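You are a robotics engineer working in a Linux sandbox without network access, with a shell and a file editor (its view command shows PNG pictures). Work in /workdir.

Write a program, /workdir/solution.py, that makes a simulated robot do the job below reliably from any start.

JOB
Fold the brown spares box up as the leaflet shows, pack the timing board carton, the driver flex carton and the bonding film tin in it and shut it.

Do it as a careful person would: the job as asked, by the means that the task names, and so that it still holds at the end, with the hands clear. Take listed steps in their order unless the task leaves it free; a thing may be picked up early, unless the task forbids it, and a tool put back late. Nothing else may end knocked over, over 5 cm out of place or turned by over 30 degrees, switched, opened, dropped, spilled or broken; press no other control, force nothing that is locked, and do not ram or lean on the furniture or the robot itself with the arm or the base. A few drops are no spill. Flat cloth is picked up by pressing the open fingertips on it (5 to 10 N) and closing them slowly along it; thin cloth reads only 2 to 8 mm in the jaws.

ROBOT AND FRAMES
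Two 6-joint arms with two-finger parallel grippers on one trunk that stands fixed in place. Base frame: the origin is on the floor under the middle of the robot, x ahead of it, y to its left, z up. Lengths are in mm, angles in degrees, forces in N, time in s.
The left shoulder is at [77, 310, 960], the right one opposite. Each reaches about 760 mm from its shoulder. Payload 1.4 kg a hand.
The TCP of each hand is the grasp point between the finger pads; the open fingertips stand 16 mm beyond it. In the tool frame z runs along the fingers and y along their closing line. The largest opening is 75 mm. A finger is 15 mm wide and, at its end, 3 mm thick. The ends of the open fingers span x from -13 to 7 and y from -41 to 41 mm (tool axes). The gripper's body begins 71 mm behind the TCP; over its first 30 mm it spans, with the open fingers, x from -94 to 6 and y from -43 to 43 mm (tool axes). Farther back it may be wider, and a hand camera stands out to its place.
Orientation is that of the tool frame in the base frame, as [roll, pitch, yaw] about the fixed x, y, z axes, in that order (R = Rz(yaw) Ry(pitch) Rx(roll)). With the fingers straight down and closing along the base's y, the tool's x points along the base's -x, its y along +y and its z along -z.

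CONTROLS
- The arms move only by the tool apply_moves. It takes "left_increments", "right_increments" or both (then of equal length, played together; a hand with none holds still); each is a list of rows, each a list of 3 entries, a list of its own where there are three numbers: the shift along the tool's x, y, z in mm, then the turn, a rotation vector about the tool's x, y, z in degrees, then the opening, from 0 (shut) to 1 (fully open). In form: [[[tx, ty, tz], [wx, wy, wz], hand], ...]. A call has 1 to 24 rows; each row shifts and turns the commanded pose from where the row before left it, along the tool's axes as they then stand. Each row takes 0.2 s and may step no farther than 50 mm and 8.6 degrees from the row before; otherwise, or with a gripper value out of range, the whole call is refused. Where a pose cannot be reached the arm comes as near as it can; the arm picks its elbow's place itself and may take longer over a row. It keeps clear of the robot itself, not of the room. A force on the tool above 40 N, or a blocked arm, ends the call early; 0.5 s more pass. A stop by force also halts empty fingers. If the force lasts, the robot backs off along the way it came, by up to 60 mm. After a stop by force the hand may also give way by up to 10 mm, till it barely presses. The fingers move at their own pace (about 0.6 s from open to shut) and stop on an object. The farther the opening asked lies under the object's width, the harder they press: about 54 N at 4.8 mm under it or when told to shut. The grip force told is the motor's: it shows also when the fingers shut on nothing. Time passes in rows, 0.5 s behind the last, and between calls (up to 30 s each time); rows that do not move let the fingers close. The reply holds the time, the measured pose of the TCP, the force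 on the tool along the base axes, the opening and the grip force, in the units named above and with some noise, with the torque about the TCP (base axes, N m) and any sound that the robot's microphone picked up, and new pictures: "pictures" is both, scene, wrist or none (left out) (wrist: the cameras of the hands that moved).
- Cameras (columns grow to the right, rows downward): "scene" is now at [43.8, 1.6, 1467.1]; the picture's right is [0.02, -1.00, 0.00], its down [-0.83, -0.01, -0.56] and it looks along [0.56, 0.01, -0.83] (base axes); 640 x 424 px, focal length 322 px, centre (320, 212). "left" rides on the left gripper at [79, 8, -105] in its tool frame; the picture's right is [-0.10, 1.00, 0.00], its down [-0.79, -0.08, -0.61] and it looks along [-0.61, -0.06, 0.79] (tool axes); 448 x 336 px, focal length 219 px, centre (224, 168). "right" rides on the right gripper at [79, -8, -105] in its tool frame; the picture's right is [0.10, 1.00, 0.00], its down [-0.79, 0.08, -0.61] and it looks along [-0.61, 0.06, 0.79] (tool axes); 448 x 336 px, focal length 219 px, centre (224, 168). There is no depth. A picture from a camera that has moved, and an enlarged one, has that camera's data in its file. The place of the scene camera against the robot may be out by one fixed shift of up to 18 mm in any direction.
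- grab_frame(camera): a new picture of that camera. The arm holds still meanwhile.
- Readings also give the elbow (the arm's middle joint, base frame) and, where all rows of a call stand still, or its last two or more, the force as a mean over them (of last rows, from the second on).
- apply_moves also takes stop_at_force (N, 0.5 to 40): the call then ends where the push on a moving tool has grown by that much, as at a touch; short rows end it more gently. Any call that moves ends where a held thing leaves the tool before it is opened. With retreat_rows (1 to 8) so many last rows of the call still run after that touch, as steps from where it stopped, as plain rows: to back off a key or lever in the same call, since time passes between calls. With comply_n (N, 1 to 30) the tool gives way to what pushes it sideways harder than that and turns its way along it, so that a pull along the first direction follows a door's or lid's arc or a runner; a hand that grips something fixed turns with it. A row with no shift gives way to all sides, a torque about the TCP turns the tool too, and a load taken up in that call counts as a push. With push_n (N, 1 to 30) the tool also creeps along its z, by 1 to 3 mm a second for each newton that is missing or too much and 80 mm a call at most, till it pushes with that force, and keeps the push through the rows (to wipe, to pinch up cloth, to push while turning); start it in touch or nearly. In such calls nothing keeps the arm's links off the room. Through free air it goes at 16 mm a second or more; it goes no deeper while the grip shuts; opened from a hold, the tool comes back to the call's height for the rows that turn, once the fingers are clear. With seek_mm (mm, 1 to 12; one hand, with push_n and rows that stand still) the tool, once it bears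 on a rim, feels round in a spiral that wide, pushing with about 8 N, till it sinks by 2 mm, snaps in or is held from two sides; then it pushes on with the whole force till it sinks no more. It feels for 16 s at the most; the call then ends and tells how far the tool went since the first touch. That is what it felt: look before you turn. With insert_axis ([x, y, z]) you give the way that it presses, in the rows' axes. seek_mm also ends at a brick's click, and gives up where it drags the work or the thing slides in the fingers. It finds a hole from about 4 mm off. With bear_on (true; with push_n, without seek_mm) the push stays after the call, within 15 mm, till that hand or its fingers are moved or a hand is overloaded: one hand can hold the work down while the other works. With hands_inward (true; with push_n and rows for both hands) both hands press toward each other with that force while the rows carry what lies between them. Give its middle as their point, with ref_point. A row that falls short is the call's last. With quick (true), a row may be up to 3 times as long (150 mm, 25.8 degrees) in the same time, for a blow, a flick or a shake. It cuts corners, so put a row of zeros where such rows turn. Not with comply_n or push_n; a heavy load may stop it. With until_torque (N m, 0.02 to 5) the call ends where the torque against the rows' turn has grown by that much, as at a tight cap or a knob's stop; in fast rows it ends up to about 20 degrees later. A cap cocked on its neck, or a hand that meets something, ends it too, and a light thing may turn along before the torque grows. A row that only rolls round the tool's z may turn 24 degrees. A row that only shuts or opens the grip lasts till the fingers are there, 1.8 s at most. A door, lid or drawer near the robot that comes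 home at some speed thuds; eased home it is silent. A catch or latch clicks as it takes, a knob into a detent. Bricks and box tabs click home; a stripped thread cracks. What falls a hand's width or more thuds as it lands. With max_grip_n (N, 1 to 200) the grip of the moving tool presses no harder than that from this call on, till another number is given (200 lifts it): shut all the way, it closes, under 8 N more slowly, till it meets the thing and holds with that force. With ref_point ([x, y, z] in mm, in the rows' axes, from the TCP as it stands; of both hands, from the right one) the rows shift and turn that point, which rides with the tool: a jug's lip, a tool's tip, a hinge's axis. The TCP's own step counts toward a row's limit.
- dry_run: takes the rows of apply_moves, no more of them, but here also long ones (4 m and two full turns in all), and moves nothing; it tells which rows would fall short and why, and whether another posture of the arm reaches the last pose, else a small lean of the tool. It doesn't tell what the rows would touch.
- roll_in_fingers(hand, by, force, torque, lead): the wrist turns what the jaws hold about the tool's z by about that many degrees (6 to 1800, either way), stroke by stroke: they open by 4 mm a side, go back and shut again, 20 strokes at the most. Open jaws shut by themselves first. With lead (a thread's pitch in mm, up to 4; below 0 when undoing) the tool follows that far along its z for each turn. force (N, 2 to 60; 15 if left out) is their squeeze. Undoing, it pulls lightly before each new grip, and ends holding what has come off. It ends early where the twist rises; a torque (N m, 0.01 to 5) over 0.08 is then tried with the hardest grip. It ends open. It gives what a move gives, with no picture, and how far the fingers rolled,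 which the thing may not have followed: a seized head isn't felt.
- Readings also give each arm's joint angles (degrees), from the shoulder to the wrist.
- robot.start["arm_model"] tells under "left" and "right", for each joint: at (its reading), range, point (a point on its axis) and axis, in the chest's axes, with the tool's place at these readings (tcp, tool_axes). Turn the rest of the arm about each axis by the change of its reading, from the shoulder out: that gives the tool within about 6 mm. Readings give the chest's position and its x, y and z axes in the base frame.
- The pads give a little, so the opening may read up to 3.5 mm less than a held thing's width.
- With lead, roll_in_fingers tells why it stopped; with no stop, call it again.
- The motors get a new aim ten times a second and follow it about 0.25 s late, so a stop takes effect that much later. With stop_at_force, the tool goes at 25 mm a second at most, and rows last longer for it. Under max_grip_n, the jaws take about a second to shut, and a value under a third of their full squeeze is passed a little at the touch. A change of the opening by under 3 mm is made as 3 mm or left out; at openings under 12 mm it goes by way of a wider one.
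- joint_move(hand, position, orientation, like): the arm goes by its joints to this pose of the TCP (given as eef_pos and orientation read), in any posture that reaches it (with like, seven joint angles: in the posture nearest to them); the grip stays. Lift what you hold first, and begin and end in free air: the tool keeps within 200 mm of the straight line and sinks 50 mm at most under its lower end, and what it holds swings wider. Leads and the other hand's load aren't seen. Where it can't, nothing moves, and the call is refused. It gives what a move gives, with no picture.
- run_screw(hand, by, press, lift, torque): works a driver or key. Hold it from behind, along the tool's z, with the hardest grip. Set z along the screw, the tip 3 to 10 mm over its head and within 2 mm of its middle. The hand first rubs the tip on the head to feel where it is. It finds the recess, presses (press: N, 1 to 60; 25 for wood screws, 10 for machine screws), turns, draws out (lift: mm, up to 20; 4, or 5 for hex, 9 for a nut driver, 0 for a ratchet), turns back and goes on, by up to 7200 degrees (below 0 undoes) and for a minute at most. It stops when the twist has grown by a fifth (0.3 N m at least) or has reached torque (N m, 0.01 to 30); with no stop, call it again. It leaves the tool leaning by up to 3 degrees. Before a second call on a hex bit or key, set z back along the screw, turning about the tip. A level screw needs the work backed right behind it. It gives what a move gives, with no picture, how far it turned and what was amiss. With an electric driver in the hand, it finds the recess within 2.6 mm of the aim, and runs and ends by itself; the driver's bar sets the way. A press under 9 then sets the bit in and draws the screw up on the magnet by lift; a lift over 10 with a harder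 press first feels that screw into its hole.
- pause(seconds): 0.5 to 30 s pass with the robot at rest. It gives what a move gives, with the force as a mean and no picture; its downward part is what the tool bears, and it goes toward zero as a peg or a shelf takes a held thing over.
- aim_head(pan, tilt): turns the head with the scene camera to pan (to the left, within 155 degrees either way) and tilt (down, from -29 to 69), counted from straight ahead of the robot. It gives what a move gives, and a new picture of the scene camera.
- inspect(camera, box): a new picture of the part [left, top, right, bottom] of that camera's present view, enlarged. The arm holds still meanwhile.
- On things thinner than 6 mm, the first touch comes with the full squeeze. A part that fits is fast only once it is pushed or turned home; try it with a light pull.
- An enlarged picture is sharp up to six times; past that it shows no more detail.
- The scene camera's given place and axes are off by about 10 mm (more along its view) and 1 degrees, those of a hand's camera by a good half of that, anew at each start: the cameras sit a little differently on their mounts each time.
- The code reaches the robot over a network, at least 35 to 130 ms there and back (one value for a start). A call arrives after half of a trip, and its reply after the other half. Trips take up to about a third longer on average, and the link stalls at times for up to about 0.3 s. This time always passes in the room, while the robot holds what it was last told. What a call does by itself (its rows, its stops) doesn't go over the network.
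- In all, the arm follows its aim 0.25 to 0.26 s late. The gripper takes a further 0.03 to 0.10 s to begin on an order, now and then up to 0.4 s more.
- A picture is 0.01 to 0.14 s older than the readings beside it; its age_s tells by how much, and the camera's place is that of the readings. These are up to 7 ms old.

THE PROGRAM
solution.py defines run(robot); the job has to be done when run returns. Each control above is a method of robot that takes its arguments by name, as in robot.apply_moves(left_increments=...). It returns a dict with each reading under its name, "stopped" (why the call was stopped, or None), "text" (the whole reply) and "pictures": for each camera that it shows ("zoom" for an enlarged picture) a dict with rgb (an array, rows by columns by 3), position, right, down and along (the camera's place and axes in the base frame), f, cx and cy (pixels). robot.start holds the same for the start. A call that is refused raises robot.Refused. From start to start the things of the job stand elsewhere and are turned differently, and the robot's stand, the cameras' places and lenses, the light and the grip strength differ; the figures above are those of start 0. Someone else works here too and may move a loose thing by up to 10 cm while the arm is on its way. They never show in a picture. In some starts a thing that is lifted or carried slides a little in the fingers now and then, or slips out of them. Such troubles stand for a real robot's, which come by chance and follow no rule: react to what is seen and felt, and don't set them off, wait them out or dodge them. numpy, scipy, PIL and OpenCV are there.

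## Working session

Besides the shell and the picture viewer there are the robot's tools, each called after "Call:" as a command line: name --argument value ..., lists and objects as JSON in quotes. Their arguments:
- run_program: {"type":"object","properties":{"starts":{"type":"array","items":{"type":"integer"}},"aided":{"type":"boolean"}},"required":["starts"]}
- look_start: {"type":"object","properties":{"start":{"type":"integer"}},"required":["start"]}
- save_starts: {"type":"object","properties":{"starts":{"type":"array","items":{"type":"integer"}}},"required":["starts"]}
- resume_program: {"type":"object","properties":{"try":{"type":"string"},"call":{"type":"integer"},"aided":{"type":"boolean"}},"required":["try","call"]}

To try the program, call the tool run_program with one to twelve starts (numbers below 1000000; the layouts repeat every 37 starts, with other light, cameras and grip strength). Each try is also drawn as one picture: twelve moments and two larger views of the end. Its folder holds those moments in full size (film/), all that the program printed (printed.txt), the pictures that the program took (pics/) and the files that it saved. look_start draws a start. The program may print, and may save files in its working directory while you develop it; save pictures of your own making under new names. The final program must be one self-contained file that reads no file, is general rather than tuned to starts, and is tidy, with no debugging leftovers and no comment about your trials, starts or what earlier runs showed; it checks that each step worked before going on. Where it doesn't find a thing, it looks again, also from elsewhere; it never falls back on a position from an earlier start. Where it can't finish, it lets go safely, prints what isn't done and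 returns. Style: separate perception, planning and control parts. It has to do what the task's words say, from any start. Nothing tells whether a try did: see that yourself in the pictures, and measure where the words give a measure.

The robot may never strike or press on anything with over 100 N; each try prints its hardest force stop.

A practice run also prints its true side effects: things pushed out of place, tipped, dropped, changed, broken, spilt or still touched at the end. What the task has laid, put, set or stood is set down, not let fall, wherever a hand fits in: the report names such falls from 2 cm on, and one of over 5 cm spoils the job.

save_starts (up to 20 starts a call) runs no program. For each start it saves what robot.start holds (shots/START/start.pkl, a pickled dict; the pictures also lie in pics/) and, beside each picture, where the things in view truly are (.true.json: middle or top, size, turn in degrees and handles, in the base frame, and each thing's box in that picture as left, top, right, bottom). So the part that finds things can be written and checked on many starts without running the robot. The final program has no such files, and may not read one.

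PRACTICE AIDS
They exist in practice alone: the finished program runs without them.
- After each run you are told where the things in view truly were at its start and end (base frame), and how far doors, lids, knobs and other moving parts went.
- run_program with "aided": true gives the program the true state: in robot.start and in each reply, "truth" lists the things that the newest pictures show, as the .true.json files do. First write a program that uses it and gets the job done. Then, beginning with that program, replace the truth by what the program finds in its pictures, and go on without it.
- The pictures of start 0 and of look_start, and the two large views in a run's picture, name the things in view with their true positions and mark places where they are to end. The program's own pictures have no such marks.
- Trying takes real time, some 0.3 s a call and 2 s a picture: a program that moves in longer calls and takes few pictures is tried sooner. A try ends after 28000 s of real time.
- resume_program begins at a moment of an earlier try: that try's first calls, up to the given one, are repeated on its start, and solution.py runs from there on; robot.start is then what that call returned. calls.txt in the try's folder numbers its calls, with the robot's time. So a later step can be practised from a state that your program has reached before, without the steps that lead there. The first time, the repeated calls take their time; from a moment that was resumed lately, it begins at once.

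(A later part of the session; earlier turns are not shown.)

```bash
cd /workdir; ls; ls dev src; wc -l src/*.py dev/ops.py dev/lid.py dev/h.py dev/fake.py; cat src/geo.py src/blank.py
```

```text
dev
mont.py
old
pics
runs
shots
solution.py
src
start0
tmp
use.sh
dev:
e10.py
e11.py
e12.py
e13.py
e14.py
e15.py
e16.py
e17.py
e18.py
e19.py
e20.py
e21.py
e22.py
e23.py
e24.py
e25.py
e26.py
e27.py
e28.py
e9.py
fake.py
h.py
lid.py
ops.py
t10.py
t11.py
t12.py
t13.py
t14.py
t15.py
t16.py
t17.py
t18.py
t19.py
t20.py
t21.py
t22.py
t7.py
t8.py
t9.py

src:
blank.py
ctl.py
geo.py
job.py
plan.py
see.py
  105 src/blank.py
  335 src/ctl.py
   92 src/geo.py
   77 src/job.py
  176 src/plan.py
  121 src/see.py
  280 dev/ops.py
   56 dev/lid.py
   69 dev/h.py
   66 dev/fake.py
 1377 total
import cv2
import numpy as np
from scipy import ndimage
from scipy.optimize import least_squares
from scipy.spatial.transform import Rotation

# =============================================================================
# Geometry. Poses are 4 x 4 matrices; lengths in mm, angles in degrees.
# =============================================================================

X, Y, Z = np.eye(3)


class Trouble(Exception):
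    """A step of the job cannot be finished."""


def sin(degrees):
    return np.sin(np.radians(degrees))


def cos(degrees):
    return np.cos(np.radians(degrees))


def length(vector):
    return float(np.linalg.norm(vector))


def wrap(degrees, period=360.0):
    """The same angle between minus and plus half a period."""
    return (degrees + period / 2) % period - period / 2


def rot(axis, degrees):
    x, y, z = np.asarray(axis) / length(axis)
    cross = np.array([[0, -z, y], [z, 0, -x], [-y, x, 0]])
    return np.eye(3) + sin(degrees) * cross + (1 - cos(degrees)) * cross @ cross


def rotvec(rotation):
    return Rotation.from_matrix(rotation).as_rotvec(degrees=True)


def frame(rotation=np.eye(3), origin=(0, 0, 0)):
    pose = np.eye(4)
    pose[:3, :3], pose[:3, 3] = rotation, origin
    return pose


def shift(offset):
    return frame(origin=offset)


def turn_about(point, axis, degrees):
    rotation = rot(axis, degrees)
    return frame(rotation, point - rotation @ point)


def nudge(twist):
    """The pose for a shift followed by a rotation vector."""
    return frame(Rotation.from_rotvec(twist[3:], degrees=True).as_matrix(), twist[:3])


def twist_of(pose):
    return np.r_[pose[:3, 3], rotvec(pose[:3, :3])]


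def inverse(pose):
    return frame(pose[:3, :3].T, -pose[:3, :3].T @ pose[:3, 3])


def apply(pose, points):
    return np.asarray(points, float) @ pose[:3, :3].T + pose[:3, 3]


def yaw_of(pose):
    return float(np.degrees(np.arctan2(pose[1, 0], pose[0, 0])))


def between(first, last, part):
    return first @ nudge(twist_of(inverse(first) @ last) * part)


def steps_between(first, last, stride, turn):
    """How many steps of at most this stride and turn lead from one pose to another."""
    twist = twist_of(inverse(first) @ last)
    return int(np.ceil(max(length(twist[:3]) / stride, length(twist[3:]) / turn, 1)))


def orthonormal(*columns):
    return Rotation.from_matrix(np.column_stack(columns)).as_matrix()
from geo import *

# =============================================================================
# The box. Its frame lies on the table under the middle of its base: x to the
# right, y towards the lid, z up. A crease reads 0 when flat and 90 when folded.
# =============================================================================

CARD = 2.7
LEFT, RIGHT = -1, 1
BLANK_MIDDLE = np.array([0, 56.0, 0])


def mirrored(outline):
    return [(-x, y) for x, y in outline[::-1]]


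def symmetric(half):
    return half + mirrored(half)


class Panel:
    """A flat part of the blank and the crease that joins it to its parent."""

    def __init__(self, parent, crease, axis, outline):
        self.parent = parent
        self.crease = np.array([*crease, CARD / 2])
        self.axis = np.array(axis, float)
        self.outline = np.array(outline, float)


def die_cut():
    """The panels by name, parents first, with their outlines counter-clockwise."""
    panels = {
        'base': Panel(None, (0, 0), X, symmetric([(86.5, -69), (86.5, 69)])),
        'front': Panel('base', (0, -69), -X, symmetric([(88, -114.2), (88, -74), (86.8, -69)])),
        'top': Panel('front', (0, -114.2), -X, symmetric([(83.5, -120.9), (83.9, -114.2)])),
        'inner': Panel('top', (0, -120.9), -X, symmetric(
            [(29.9, -162.7), (31.8, -165.7), (63.3, -165.7), (65.1, -162.7), (81, -162.7), (83.5, -120.9)])),
        'back': Panel('base', (0, 69), X, symmetric([(86.5, 69), (86.5, 113.8)])),
        'lid': Panel('back', (0, 113.8), X, symmetric([(82.9, 113.8), (82.9, 241.8)])),
        'flap': Panel('lid', (0, 241.8), X, symmetric([(77.1, 241.8), (65.7, 278.8)])),
    }
    for side, place in ((RIGHT, list), (LEFT, mirrored)):
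        panels['side', side] = Panel('base', (86.5 * side, 0), -side * Y, place(
            [(86.5, -65.8), (131.7, -65.8), (131.7, 65.8), (86.5, 65.8)]))
        panels['front ear', side] = Panel(('side', side), (0, -65.8), -X, place(
            [(89.9, -65.8), (89.9, -123.6), (119.8, -123.6), (129.7, -103.4), (129.7, -65.8)]))
        panels['back ear', side] = Panel(('side', side), (0, 65.8), X, place(
            [(89.9, 65.8), (129.7, 65.8), (129.7, 98.5), (120.1, 117.8), (89.9, 117.8)]))
        panels['wing', side] = Panel('lid', (82 * side, 0), -side * Y, place(
            [(82, 120.4), (89.3, 121.8), (97.9, 128.3), (107.8, 140.5), (119.3, 160.8), (119.3, 220.8), (82, 236)]))
    return panels


PANELS = die_cut()
SLOTS = [np.array(place([(29.4, -64), (29.4, -59.8), (66.1, -59.8), (66.1, -64)])) for place in (list, mirrored)]


def panel_poses(folds):
    """For each panel, the pose that takes it from the flat blank to where these crease angles put it."""
    poses = {'base': np.eye(4)}
    for name, panel in PANELS.items():
        if panel.parent:
            poses[name] = poses[panel.parent] @ turn_about(panel.crease, panel.axis, folds.get(name, 0.0))
    return poses


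def within(outline, point):
    return cv2.pointPolygonTest(np.float32(outline), (float(point[0]), float(point[1])), True) > -0.01


def on_card(point):
    return any(within(panel.outline, point) for panel in PANELS.values()) and not any(
        within(slot, point) for slot in SLOTS)


class Rim:
    """Points along edges of the box, in its frame, with the way that leads off the card at each."""

    def __init__(self, points, tangents, normals, narrow):
        self.points, self.tangents, self.normals = np.array(points), np.array(tangents), np.array(normals)
        self.narrow = np.array(narrow)      # more card follows close behind these


def flat_rim(names):
    """The cut edges of these panels as they lie flat."""
    outlines = [PANELS[name].outline for name in names] + (SLOTS if 'base' in names else [])
    samples = []
    for outline in outlines:
        for first, last in zip(outline, np.roll(outline, -1, 0)):
            span = length(last - first)
            along = np.r_[last - first, 0] / span
            normal = np.cross(along, Z)
            count = int(span / 5) if span > 8 else 0
            for k in range(count):
                point = np.r_[first, CARD] + along * (2.5 + (span - 5) * (k + 0.5) / count)
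                if not on_card(point + 1.2 * normal):
                    samples.append((point, along, normal, on_card(point + 6 * normal)))
    return Rim(*zip(*samples))


LID_PANELS = ['back', 'lid', 'flap', ('wing', LEFT), ('wing', RIGHT)]
BLANK_RIM = flat_rim(PANELS)
SPINE_RIM = flat_rim(['base', 'front', 'top', 'inner'] + LID_PANELS)
LID_RIM = flat_rim(LID_PANELS)
```

```bash
cd /workdir; cat src/ctl.py src/plan.py
```

```text
from see import *

# =============================================================================
# Control
# =============================================================================

HANDS = {LEFT: 'left', RIGHT: 'right'}
JOINTS = [0, 1, 3, 4, 5, 6]                                 # the readings that belong to driven joints
LAG = np.array([0.22, 0.95, 0.45, 0.5, 0.57, 0.42])          # how far friction holds each joint back
STIFFNESS = np.radians([80, 80, 80, 10, 10, 10]) * 1000     # of the motors, N mm per degree
FLEX = np.array([0.06, 0.05, 0.1, 0.4, 0.4, 0.4]) / 1000    # beyond the motors, degrees per N mm
PLAY = np.array([0.15, 0.0, 0.0, 0.05, 0.05, 0.05])         # of the gears, to either side
TIP = np.array([0.5, 0.0, 16.0])                            # between the ends of the fingers, in the tool frame
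FULL_OPENING = 75.0
TRUNK_CORNER = np.array([159.0, 859.0])                     # x and z of the upper front edge of the robot's stand
# The balls that the robot keeps off its stand: their centres in the tool frame, their radii, and which finger they ride on.
BALL_CENTRES = np.array([[81, 0, -127]] + 2 * [[-71, 0, -80], [-19, 0, -45], [-2, 0, 0]], float)
BALL_RADII = np.array([30] + 2 * [48, 40, 24])
BALL_FINGERS = np.array([0, 1, 1, 1, -1, -1, -1])


def joint_angles(reply, hand):
    return np.array(reply[hand + '_joint angles'])[JOINTS]


def told_pose(reply, hand):
    rotation = Rotation.from_euler('xyz', reply[hand + '_orientation'], degrees=True).as_matrix()
    return frame(rotation, reply[hand + '_eef_pos'])


class Chain:
    """The kinematics of an arm as its controller has them."""

    def __init__(self, start, hand):
        model = start['arm_model'][hand]
        chest = Z * round(start['chest position'][2])
        self.zero = np.array(model['at'])[JOINTS]
        self.low, self.high = np.array(model['range'])[JOINTS].T
        self.points = np.array(model['point'])[JOINTS] + chest
        self.axes = np.array(model['axis'])[JOINTS]
        self.tool = frame(orthonormal(*model['tool_axes']), model['tcp'] + chest)

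    def links(self, angles):
        """The tool's pose, and a point and the axis of each joint."""
        pose, points, axes = np.eye(4), [], []
        for point, axis, angle in zip(self.points, self.axes, angles - self.zero):
            points.append(apply(pose, point))
            axes.append(pose[:3, :3] @ axis)
            pose = pose @ turn_about(point, axis, angle)
        return pose @ self.tool, np.array(points), np.array(axes)

    def pose(self, angles):
        return self.links(angles)[0]

    def solve(self, target, angles):
        """The joint angles near the given ones that reach the target, or None."""
        scale = np.array([1, 1, 1, 3, 3, 3.0])
        for _ in range(60):
            pose, points, axes = self.links(angles)
            error = np.r_[target[:3, 3] - pose[:3, 3], rotvec(target[:3, :3] @ pose[:3, :3].T)] * scale
            if np.abs(error).max() < 0.02:
                return angles
            slopes = np.vstack([np.radians(np.cross(axes, pose[:3, 3] - points).T), axes.T]) * scale[:, None]
            change = np.linalg.solve(slopes.T @ slopes + 0.01 * np.eye(6), slopes.T @ error)
            angles = np.clip(angles + change * min(1, 20 / np.abs(change).max()), self.low, self.high)
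        return None

    def trunk_margin(self, angles, opening):
        centres = apply(self.pose(angles), BALL_CENTRES + np.outer(BALL_FINGERS, Y * opening / 2))
        return (np.linalg.norm(np.maximum(centres[:, ::2] - TRUNK_CORNER, 0), axis=1) - BALL_RADII).min()

    def torques(self, angles, point, force):
        """The joint torques with which this point of the tool pushes with this force."""
        pose, points, axes = self.links(angles)
        return np.cross(axes, apply(pose, point) - points) @ force

    def weight_torques(self, angles):
        """The joint torques that carry the arm's own weight."""
        pose, points, axes = self.links(angles)
        middles = (points[1:4] + points[2:5]) / 2
        centres = [*middles, apply(pose, [-44, 0, -150]), apply(pose, [-35, 0, -90])]
        torques = np.zeros(6)
        for link, (centre, weight) in enumerate(zip(centres, (13.7, 9.8, 4.4, 3.9, 6.9)), 2):
            torques[:link] += weight * np.cross(axes[:link], centre - points[:link])[:, 2]
        return torques


class Step:
    """What an arm is to do at one moment. What is left out stays as it was."""

    def __init__(self, pose=None, opening=None, push=None, point=None, angles=None):
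        self.pose = pose            # of the tool
        self.opening = opening      # of the fingers
        self.push = push            # the force with which the tool is to push
        self.point = point          # the point of the tool that pushes
        self.angles = angles        # of the joints, worked out from the pose

    def towards(self, other, part, angles):
        """The step that lies this part of the way to another one."""
        def blend(mine, its):
            return mine if its is None else mine + (np.asarray(its, float) - mine) * part
        return Step(None, blend(self.opening, other.opening), blend(self.push, other.push),
                    blend(self.point, other.point), angles)


class Arm:
    """One soft arm: where it truly is, and the command that brings it to a pose with a push."""

    def __init__(self, start, hand):
        self.hand = hand
        self.chain = Chain(start, hand)
        self.camera = inverse(told_pose(start, hand)) @ View(start['pictures'][hand]).pose
        self.offsets = np.zeros(6)          # true joint angles less their readings
        self.mount = np.eye(4)              # true place of the arm's foot against its told one
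        self.lens = np.eye(4)               # true place of the hand camera against its told one
        self.read(start)
        self.goal = Step(opening=start[hand + '_grip_width'], point=TIP)
        self.forget_command()

    def read(self, reply):
        """Takes the joint angles from the told pose, which is given more finely than they are."""
        coarse = joint_angles(reply, self.hand)
        fine = self.chain.solve(told_pose(reply, self.hand), coarse)
        self.reading = coarse if fine is None or np.abs(fine - coarse).max() > 0.3 else fine

    def forget_command(self):
        """Takes the present readings as the command, as the robot does after a stop."""
        self.command = self.reading.copy()
        self.lead = np.zeros(6)             # against the friction
        self.trim = np.zeros(6)             # against the error that was left
        self.goal.push = np.zeros(3)
        self.goal.angles = self.angles

    def slack(self, angles, strain):
        """How far the links lie beyond the readings when the command leads these by the strain."""
        friction = np.clip(strain, -LAG, LAG)
        torques = self.chain.weight_torques(angles) + STIFFNESS * (strain - friction)
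        return self.offsets - FLEX * torques - PLAY * friction / LAG

    @property
    def angles(self):
        return self.reading + self.slack(self.reading, self.command - self.reading)

    @property
    def pose(self):
        return self.pose_at(self.angles)

    @property
    def aim(self):
        return self.pose_at(self.goal.angles)

    @property
    def miss(self):
        """How far the pushing point is from its goal."""
        return apply(self.pose, self.goal.point) - apply(self.aim, self.goal.point)

    def pose_at(self, angles):
        return self.mount @ self.chain.pose(angles)

    def solve(self, pose, near=None, opening=0.0):
        angles = self.chain.solve(inverse(self.mount) @ pose, self.goal.angles if near is None else near)
        return angles if angles is not None and self.chain.trunk_margin(angles, opening) > 0 else None

    def line(self, steps, stride=20.0, turn=5.0, rise=4.0, last=None, least=1):
        """A path along straight lines through the steps, by at most this stride, turn and rise of force a row."""
        path = [last or self.goal]
        for step in steps:
            first = path[-1]
            start = self.pose_at(first.angles)
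            end = start if step.pose is None else step.pose
            count = max(least, steps_between(start, end, stride, turn))
            if step.push is not None:
                count = max(count, int(np.ceil(length(step.push - first.push) / rise)))
            for k in range(1, count + 1):
                row = first.towards(step, k / count, None)
                row.angles = self.solve(between(start, end, k / count), path[-1].angles, row.opening)
                if row.angles is None:
                    raise Trouble(f'the {self.hand} hand cannot reach {end[:3, 3].round()}')
                path.append(row)
        return path[1:]

    def command_for(self, step):
        """The command for the next step: it leads by the friction and by the push."""
        change = step.angles - self.goal.angles
        self.lead = np.clip(self.lead + 6 * change, -LAG, LAG)
        self.trim *= 0.97 ** np.abs(change).max()
        self.goal = step
        strain = self.lead + self.trim + self.chain.torques(step.angles, step.point, step.push) / STIFFNESS
        command = step.angles - self.slack(step.angles, strain) + strain
        return np.clip(command, self.chain.low + 0.1, self.chain.high - 0.1)

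    def correct(self):
        """Changes lead and trim so that the joints make up what they still lack."""
        lack = self.goal.angles - self.angles
        pose, points, axes = self.chain.links(self.angles)
        levers = np.linalg.norm(np.cross(axes, apply(pose, self.goal.point) - points), axis=1)
        lacking = np.abs(np.radians(lack)) * levers > 0.5
        sliding = np.sign(lack) * self.lead > 0.5 * LAG
        self.trim += np.where(lacking & sliding, 0.8 * lack, 0)
        self.trim[lacking & ~sliding] = 0
        self.lead = np.where(lacking & ~sliding, np.sign(lack) * LAG * 0.7, self.lead)

    def rows_needed(self, command):
        return steps_between(self.chain.pose(self.command), self.chain.pose(command), 44, 7.6)

    def rows(self, command, count):
        """That many rows of apply_moves, which lead to the command."""
        poses = [self.chain.pose(self.command + (command - self.command) * k / count) for k in range(count + 1)]
        self.command = command
        twists = [twist_of(inverse(first) @ last) for first, last in zip(poses, poses[1:])]
        opening = float(np.clip(self.goal.opening / FULL_OPENING, 0, 1))
        return [[twist[:3].tolist(), twist[3:].tolist(), opening] for twist in twists]

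    def calibrate(self, sightings):
        """Fits the arm's errors to sightings (reading, command, true pose of the camera, its covariance)."""
        spread = np.r_[[3.0] * 6, 6, 6, 6, 0.7, 0.7, 0.7, 15, 15, 15, 1, 1, 2]
        self.offsets = np.zeros(6)
        angles = [reading + self.slack(reading, command - reading) for reading, command, *_ in sightings]
        noise = np.diag([0.3, 0.3, 0.3, 0.1, 0.1, 0.1]) ** 2
        whiteners = [np.linalg.inv(np.linalg.cholesky(covariance + noise)) for *_, covariance in sightings]

        def mount(errors):
            return shift(self.chain.points[0]) @ nudge(errors[12:]) @ shift(-self.chain.points[0])

        def misses(errors):
            foot, lens = mount(errors), self.camera @ nudge(errors[6:12])
            twists = [whitener @ twist_of(inverse(seen) @ foot @ self.chain.pose(q + errors[:6]) @ lens)
                      for q, whitener, (_, _, seen, _) in zip(angles, whiteners, sightings)]
            return np.r_[np.ravel(twists), errors / spread]

        errors = least_squares(misses, np.zeros(18), x_scale=spread, max_nfev=6).x
        fit = least_squares(misses, errors, x_scale=spread, loss='soft_l1', f_scale=2, max_nfev=10)
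        self.offsets, self.lens, self.mount = fit.x[:6], nudge(fit.x[6:12]), mount(fit.x)
        self.goal.angles = self.angles
        return float(np.median(np.abs(fit.fun[:-18])))


class Rig:
    """Both arms and the cameras."""

    def __init__(self, robot):
        self.robot = robot
        self.reply = robot.start
        self.arms = {side: Arm(robot.start, hand) for side, hand in HANDS.items()}
        self.head = None                    # the latest wide view of the scene camera
        self.head_error = np.eye(4)         # true pose of that camera against its told one

    def note(self, reply):
        self.reply = reply
        for arm in self.arms.values():
            arm.read(reply)
        return reply

    def synchronise(self, side):
        """Makes the robot's command and the one kept here the same, by a move to a stated pose."""
        arm = self.arms[side]
        pose = arm.chain.pose(arm.command)
        orientation = Rotation.from_matrix(pose[:3, :3]).as_euler('xyz', degrees=True)
        self.note(self.robot.joint_move(hand=arm.hand, position=pose[:3, 3].tolist(), orientation=orientation.tolist(),
                                        like=np.insert(arm.command, 2, 0).tolist()))

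    def play(self, paths, **options):
        """Runs the arms together along their paths, given by side."""
        rows = {self.arms[side]: [] for side in paths}
        for k in range(max(map(len, paths.values()))):
            commands = {arm: arm.command_for(path[min(k, len(path) - 1)]) for arm, path in zip(rows, paths.values())}
            count = max(arm.rows_needed(command) for arm, command in commands.items())
            for arm, command in commands.items():
                rows[arm] += arm.rows(command, count)
        for first in range(0, max(map(len, rows.values())), 24):
            increments = {arm.hand + '_increments': each[first:first + 24] for arm, each in rows.items()}
            reply = self.note(self.robot.apply_moves(**increments, **options))
            if reply['stopped'] or 'out of reach' in reply['text']:
                for side in paths:
                    self.arms[side].forget_command()
                    if not reply['stopped']:
                        self.synchronise(side)
                raise Trouble('a move was stopped: ' + (reply['stopped'] or 'out of reach'))

    def move(self, side, *steps, stride=20.0, turn=5.0, **options):
        self.play({side: self.arms[side].line(steps, stride, turn)}, **options)

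    def move_both(self, steps, stride=20.0, turn=5.0):
        """Moves the hands through their steps, given by side, so that they reach each step together."""
        paths = {side: [] for side in steps}
        for together in zip(*steps.values()):
            legs = [self.arms[side].line([step], stride, turn, last=(paths[side] or [None])[-1])
                    for side, step in zip(steps, together)]
            count = max(map(len, legs))
            for side, step in zip(steps, together):
                paths[side] += self.arms[side].line([step], last=(paths[side] or [None])[-1], least=count)
        self.play(paths)

    def settle(self, *sides, within=1.2):
        """Corrects the commands till the hands, in free air, are at their goals."""
        for _ in range(4):
            astray = [side for side in sides if length(self.arms[side].miss) > within]
            if not astray:
                return
            for side in astray:
                self.arms[side].correct()
            self.play({side: [self.arms[side].goal] for side in astray})

    def width(self, side):
        return self.reply[HANDS[side] + '_grip_width']

    def force(self, side):
        return np.array(self.reply[HANDS[side] + '_contact_force'])

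    def picture(self, camera):
        return View(self.robot.grab_frame(camera=camera)['pictures'][camera])

    def hand_view(self, side):
        """A picture of this hand's camera, with the camera's true pose."""
        arm = self.arms[side]
        view = self.picture(arm.hand)
        view.pose = arm.pose @ arm.camera @ arm.lens
        return view

    def scene_view(self):
        self.head = self.picture('scene')
        self.head.pose = self.head_error @ self.head.pose
        return self.head

    def close_view(self, points):
        """An enlarged picture of the scene camera that shows these points."""
        pixels = self.head.project(points)
        size = np.array(self.head.rgb.shape[1::-1], float)
        middle = (pixels.min(0) + pixels.max(0)) / 2
        half = size / 2 * min(1.0, (np.ptp(pixels, axis=0) / size).max() * 1.15)
        middle = np.clip(middle, half, size - half)
        box = [int(round(edge)) for edge in (*(middle - half), *(middle + half))]
        view = View(self.robot.inspect(camera='scene', box=box)['pictures']['zoom'])
        view.pose = self.head.pose
        return view
from ctl import *

# =============================================================================
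# Planning
# =============================================================================

HAND_CORNERS = np.array([[x, y, z] for x, z, half in ((6, 16, 41), (-94, -71, 43), (92, -105, 21))
                         for y in (-half, half)])
DRAG_SPOTS = [(68, -149), (110, -98), (110, 92), (105, 168), (105, 208), (54, 264)]    # near corners of panels


def upright(heading):
    """The tool pointing straight down, with its x axis (the camera's side) along this level heading."""
    return np.column_stack([heading, np.cross(-Z, heading), -Z])


def tool_at(rotation, place, point=TIP):
    """The pose of the tool that is turned so and has this point of it at this place."""
    return frame(rotation, place - rotation @ point)


def parking_pose(side, table):
    return frame(upright(-X), [260, -side * 440, table + 220])


def survey_poses(arm, side, box, count=12):
    """Varied postures from which the hand's camera sees the flat blank, ordered so that the ways are short."""
    chance = np.random.default_rng(0)
    table = box[2, 3]
    farthest = apply(box, BLANK_RIM.points)[:, 0].max() - 60
    postures = []
    for _ in range(600):
        rotation = (rot(Z, side * chance.uniform(-60, 100)) @ rot(X, chance.uniform(-35, 35))
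                    @ rot(Y, chance.uniform(-25, 30)) @ upright(-X))
        spot = apply(box, [chance.uniform(-70, 70), chance.uniform(-80, 60), 0])
        eye = spot - rotation @ [-0.4, 0, 0.92] * chance.uniform(180, 250)
        pose = tool_at(rotation, eye, arm.camera[:3, 3])
        corners = apply(pose, HAND_CORNERS)
        if corners[:, 2].min() < table + 75 or corners[:, 0].max() > farthest or corners[:, 0].min() < 190:
            continue
        angles = arm.solve(pose)
        if angles is not None and np.minimum(angles - arm.chain.low, arm.chain.high - angles).min() > 6:
            postures.append(angles)
        if len(postures) == 5 * count:
            break
    postures = np.array(postures)
    scaled = postures / postures.std(0)
    chosen = [0]
    while len(chosen) < count:
        chosen.append(np.linalg.norm(scaled[:, None] - scaled[chosen], axis=2).min(1).argmax())
    ordered = [arm.goal.angles]
    while chosen:
        nearest = min(chosen, key=lambda k: np.abs(postures[k] - ordered[-1]).max())
        chosen.remove(nearest)
        ordered.append(postures[nearest])
    return [arm.pose_at(angles) for angles in ordered[1:]]


def clear_of(pose, floor):
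    """The pose, raised if need be till all of the hand is above the floor."""
    return shift(Z * max(0.0, floor - apply(pose, HAND_CORNERS)[:, 2].min())) @ pose


def transit(arm, pose, floor, opening=None, near=None):
    """A path that rises above the floor, swings over to above the pose and comes straight down to it."""
    path = arm.line([Step(clear_of(arm.aim, floor), push=np.zeros(3))], stride=25)
    above = arm.solve(clear_of(pose, floor), near)
    if above is None:
        raise Trouble(f'the {arm.hand} hand cannot reach {pose[:3, 3].round()}')
    first = path[-1]
    count = int(np.abs(above - first.angles).max() / 6) + 1
    for k in range(1, count + 1):
        angles = first.angles + (above - first.angles) * k / count
        raised = arm.solve(clear_of(arm.pose_at(angles), floor), angles)
        path.append(first.towards(Step(opening=opening), 1, angles if raised is None else raised))
    return path + arm.line([Step(pose)], stride=25, last=path[-1])


def ease(arm, poses, near=None):
    """How far the joints stay from their limits and the arm from being stretched along these poses; and the first posture."""
    margin, first = np.inf, None
    for pose in poses:
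        near = arm.solve(pose, near)
        if near is None:
            return -np.inf, None
        first = near if first is None else first
        margin = min(margin, (near - arm.chain.low).min(), (arm.chain.high - near).min(), near[2] - 30)
    return margin, first


def pressing(heading, lean):
    """The tool with its camera towards this heading and its top leaning that way too."""
    return rot(np.cross(Z, heading), lean) @ upright(heading)


def slid(box, target, part):
    """The blank's pose this part of the way to the target, turning about its middle."""
    rotation = rot(Z, yaw_of(box) + wrap(yaw_of(target) - yaw_of(box)) * part)
    middle = apply(box, BLANK_MIDDLE) * (1 - part) + apply(target, BLANK_MIDDLE) * part
    return frame(rotation, middle - rotation @ BLANK_MIDDLE)


def drag_stroke(arms, boxes, table_edge):
    """For each hand, the fingertip's poses that slide the blank through the box poses; None if there are none."""
    spots = [[side * x, y, CARD] for x, y in DRAG_SPOTS for side in (LEFT, RIGHT)]
    tracks = [np.array([apply(box, spot) for box in boxes]) for spot in spots]
    choices = {}
    for side, arm in arms.items():
        choices[side] = []
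        for track in tracks:
            towards_foot = (arm.chain.points[0] - track.mean(0)) * [1, 1, 0]
            rotation = pressing(towards_foot / length(towards_foot), 20)
            poses = [tool_at(rotation, place) for place in track]
            if track[:, 0].min() > max(table_edge + 20, 260) and (side * track[:, 1]).max() < 40:
                margin = ease(arm, poses)[0]
                if margin > 3:
                    choices[side].append((min(margin, 15), track, poses))
    best, stroke = 0, None
    for left_margin, left_track, left_poses in choices[LEFT]:
        for right_margin, right_track, right_poses in choices[RIGHT]:
            gap = (left_track - right_track)[:, 1].min()
            score = min(gap, 220) + 3 * min(left_margin, right_margin)
            if gap > 140 and score > best:
                best, stroke = score, {LEFT: left_poses, RIGHT: right_poses}
    return stroke


def crease_frame(name, along):
    """A frame on the table under this place of a panel's crease: x towards the panel's free edge, z up."""
    panel = PANELS[name]
    outward = np.cross(Z, panel.axis)
    return frame(np.column_stack([outward, -panel.axis, Z]), panel.crease * [1, 1, 0] + along * np.abs(panel.axis))


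def fingertip(crease, facing, x, z, lean, push=(0, 0)):
    """The shut fingers at a place in a crease's frame, their top leaning towards its x, pushing along its x and z."""
    rotation = rot(Y, lean) @ upright(facing * Y)
    return Step(crease @ tool_at(rotation, np.array([x, 0, z])), 0, crease[:3, :3] @ [push[0], 0, push[1]], TIP)


def straddle(crease, facing, lean, inset, tilt, width, lift=0.0, push=0.0, opening=None):
    """The jaws across a crease, the inner fingertip inset on the card, their top tilted inward."""
    point = TIP - facing * Y * (width / 2 + 1.5) + X * 6 * np.sign(lean)
    rotation = rot(Y, -tilt) @ pressing(facing * Y, lean)
    return Step(crease @ tool_at(rotation, np.array([-inset, 0, CARD + lift]), point),
                width if opening is None else opening, -Z * push, point)


def clasp(crease, facing, lean, angle, radius, opening=0.0, push=0.0, offset=(0, 0)):
    """The jaws on both faces of a panel that stands at this angle, their tips this far from its crease."""
    place = np.array([radius * cos(angle) + offset[0], 0, CARD / 2 + radius * sin(angle) + offset[1]])
    return Step(crease @ tool_at(rot(Y, 90 - angle) @ pressing(facing * Y, lean), place), opening, -Z * push, TIP)


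OUTER, INNER = 1, -1


class Jaws:
    """Steps for jaws that close across a crease. Places and pushes are given along the crease frame's x and z."""

    def __init__(self, crease, facing, lean):
        self.crease, self.facing, self.lean = crease, facing, lean

    def fingertip(self, finger, width):
        return TIP + finger * self.facing * Y * width / 2 + X * 6 * np.sign(self.lean)

    def step(self, finger, x, z, tilt, width, push=(0, 0), opening=None):
        """This finger's tip at a place, with the top of the tool tilted inward."""
        point = self.fingertip(finger, width)
        rotation = rot(Y, -tilt) @ pressing(self.facing * Y, self.lean)
        return Step(self.crease @ tool_at(rotation, np.array([x, 0, z]), point), width if opening is None else opening,
                    self.crease[:3, :3] @ [push[0], 0, push[1]], point)

    def place(self, pose, finger, width):
        """Where this finger's tip is when the tool has this pose."""
        return apply(inverse(self.crease) @ pose, self.fingertip(finger, width))[::2]
```

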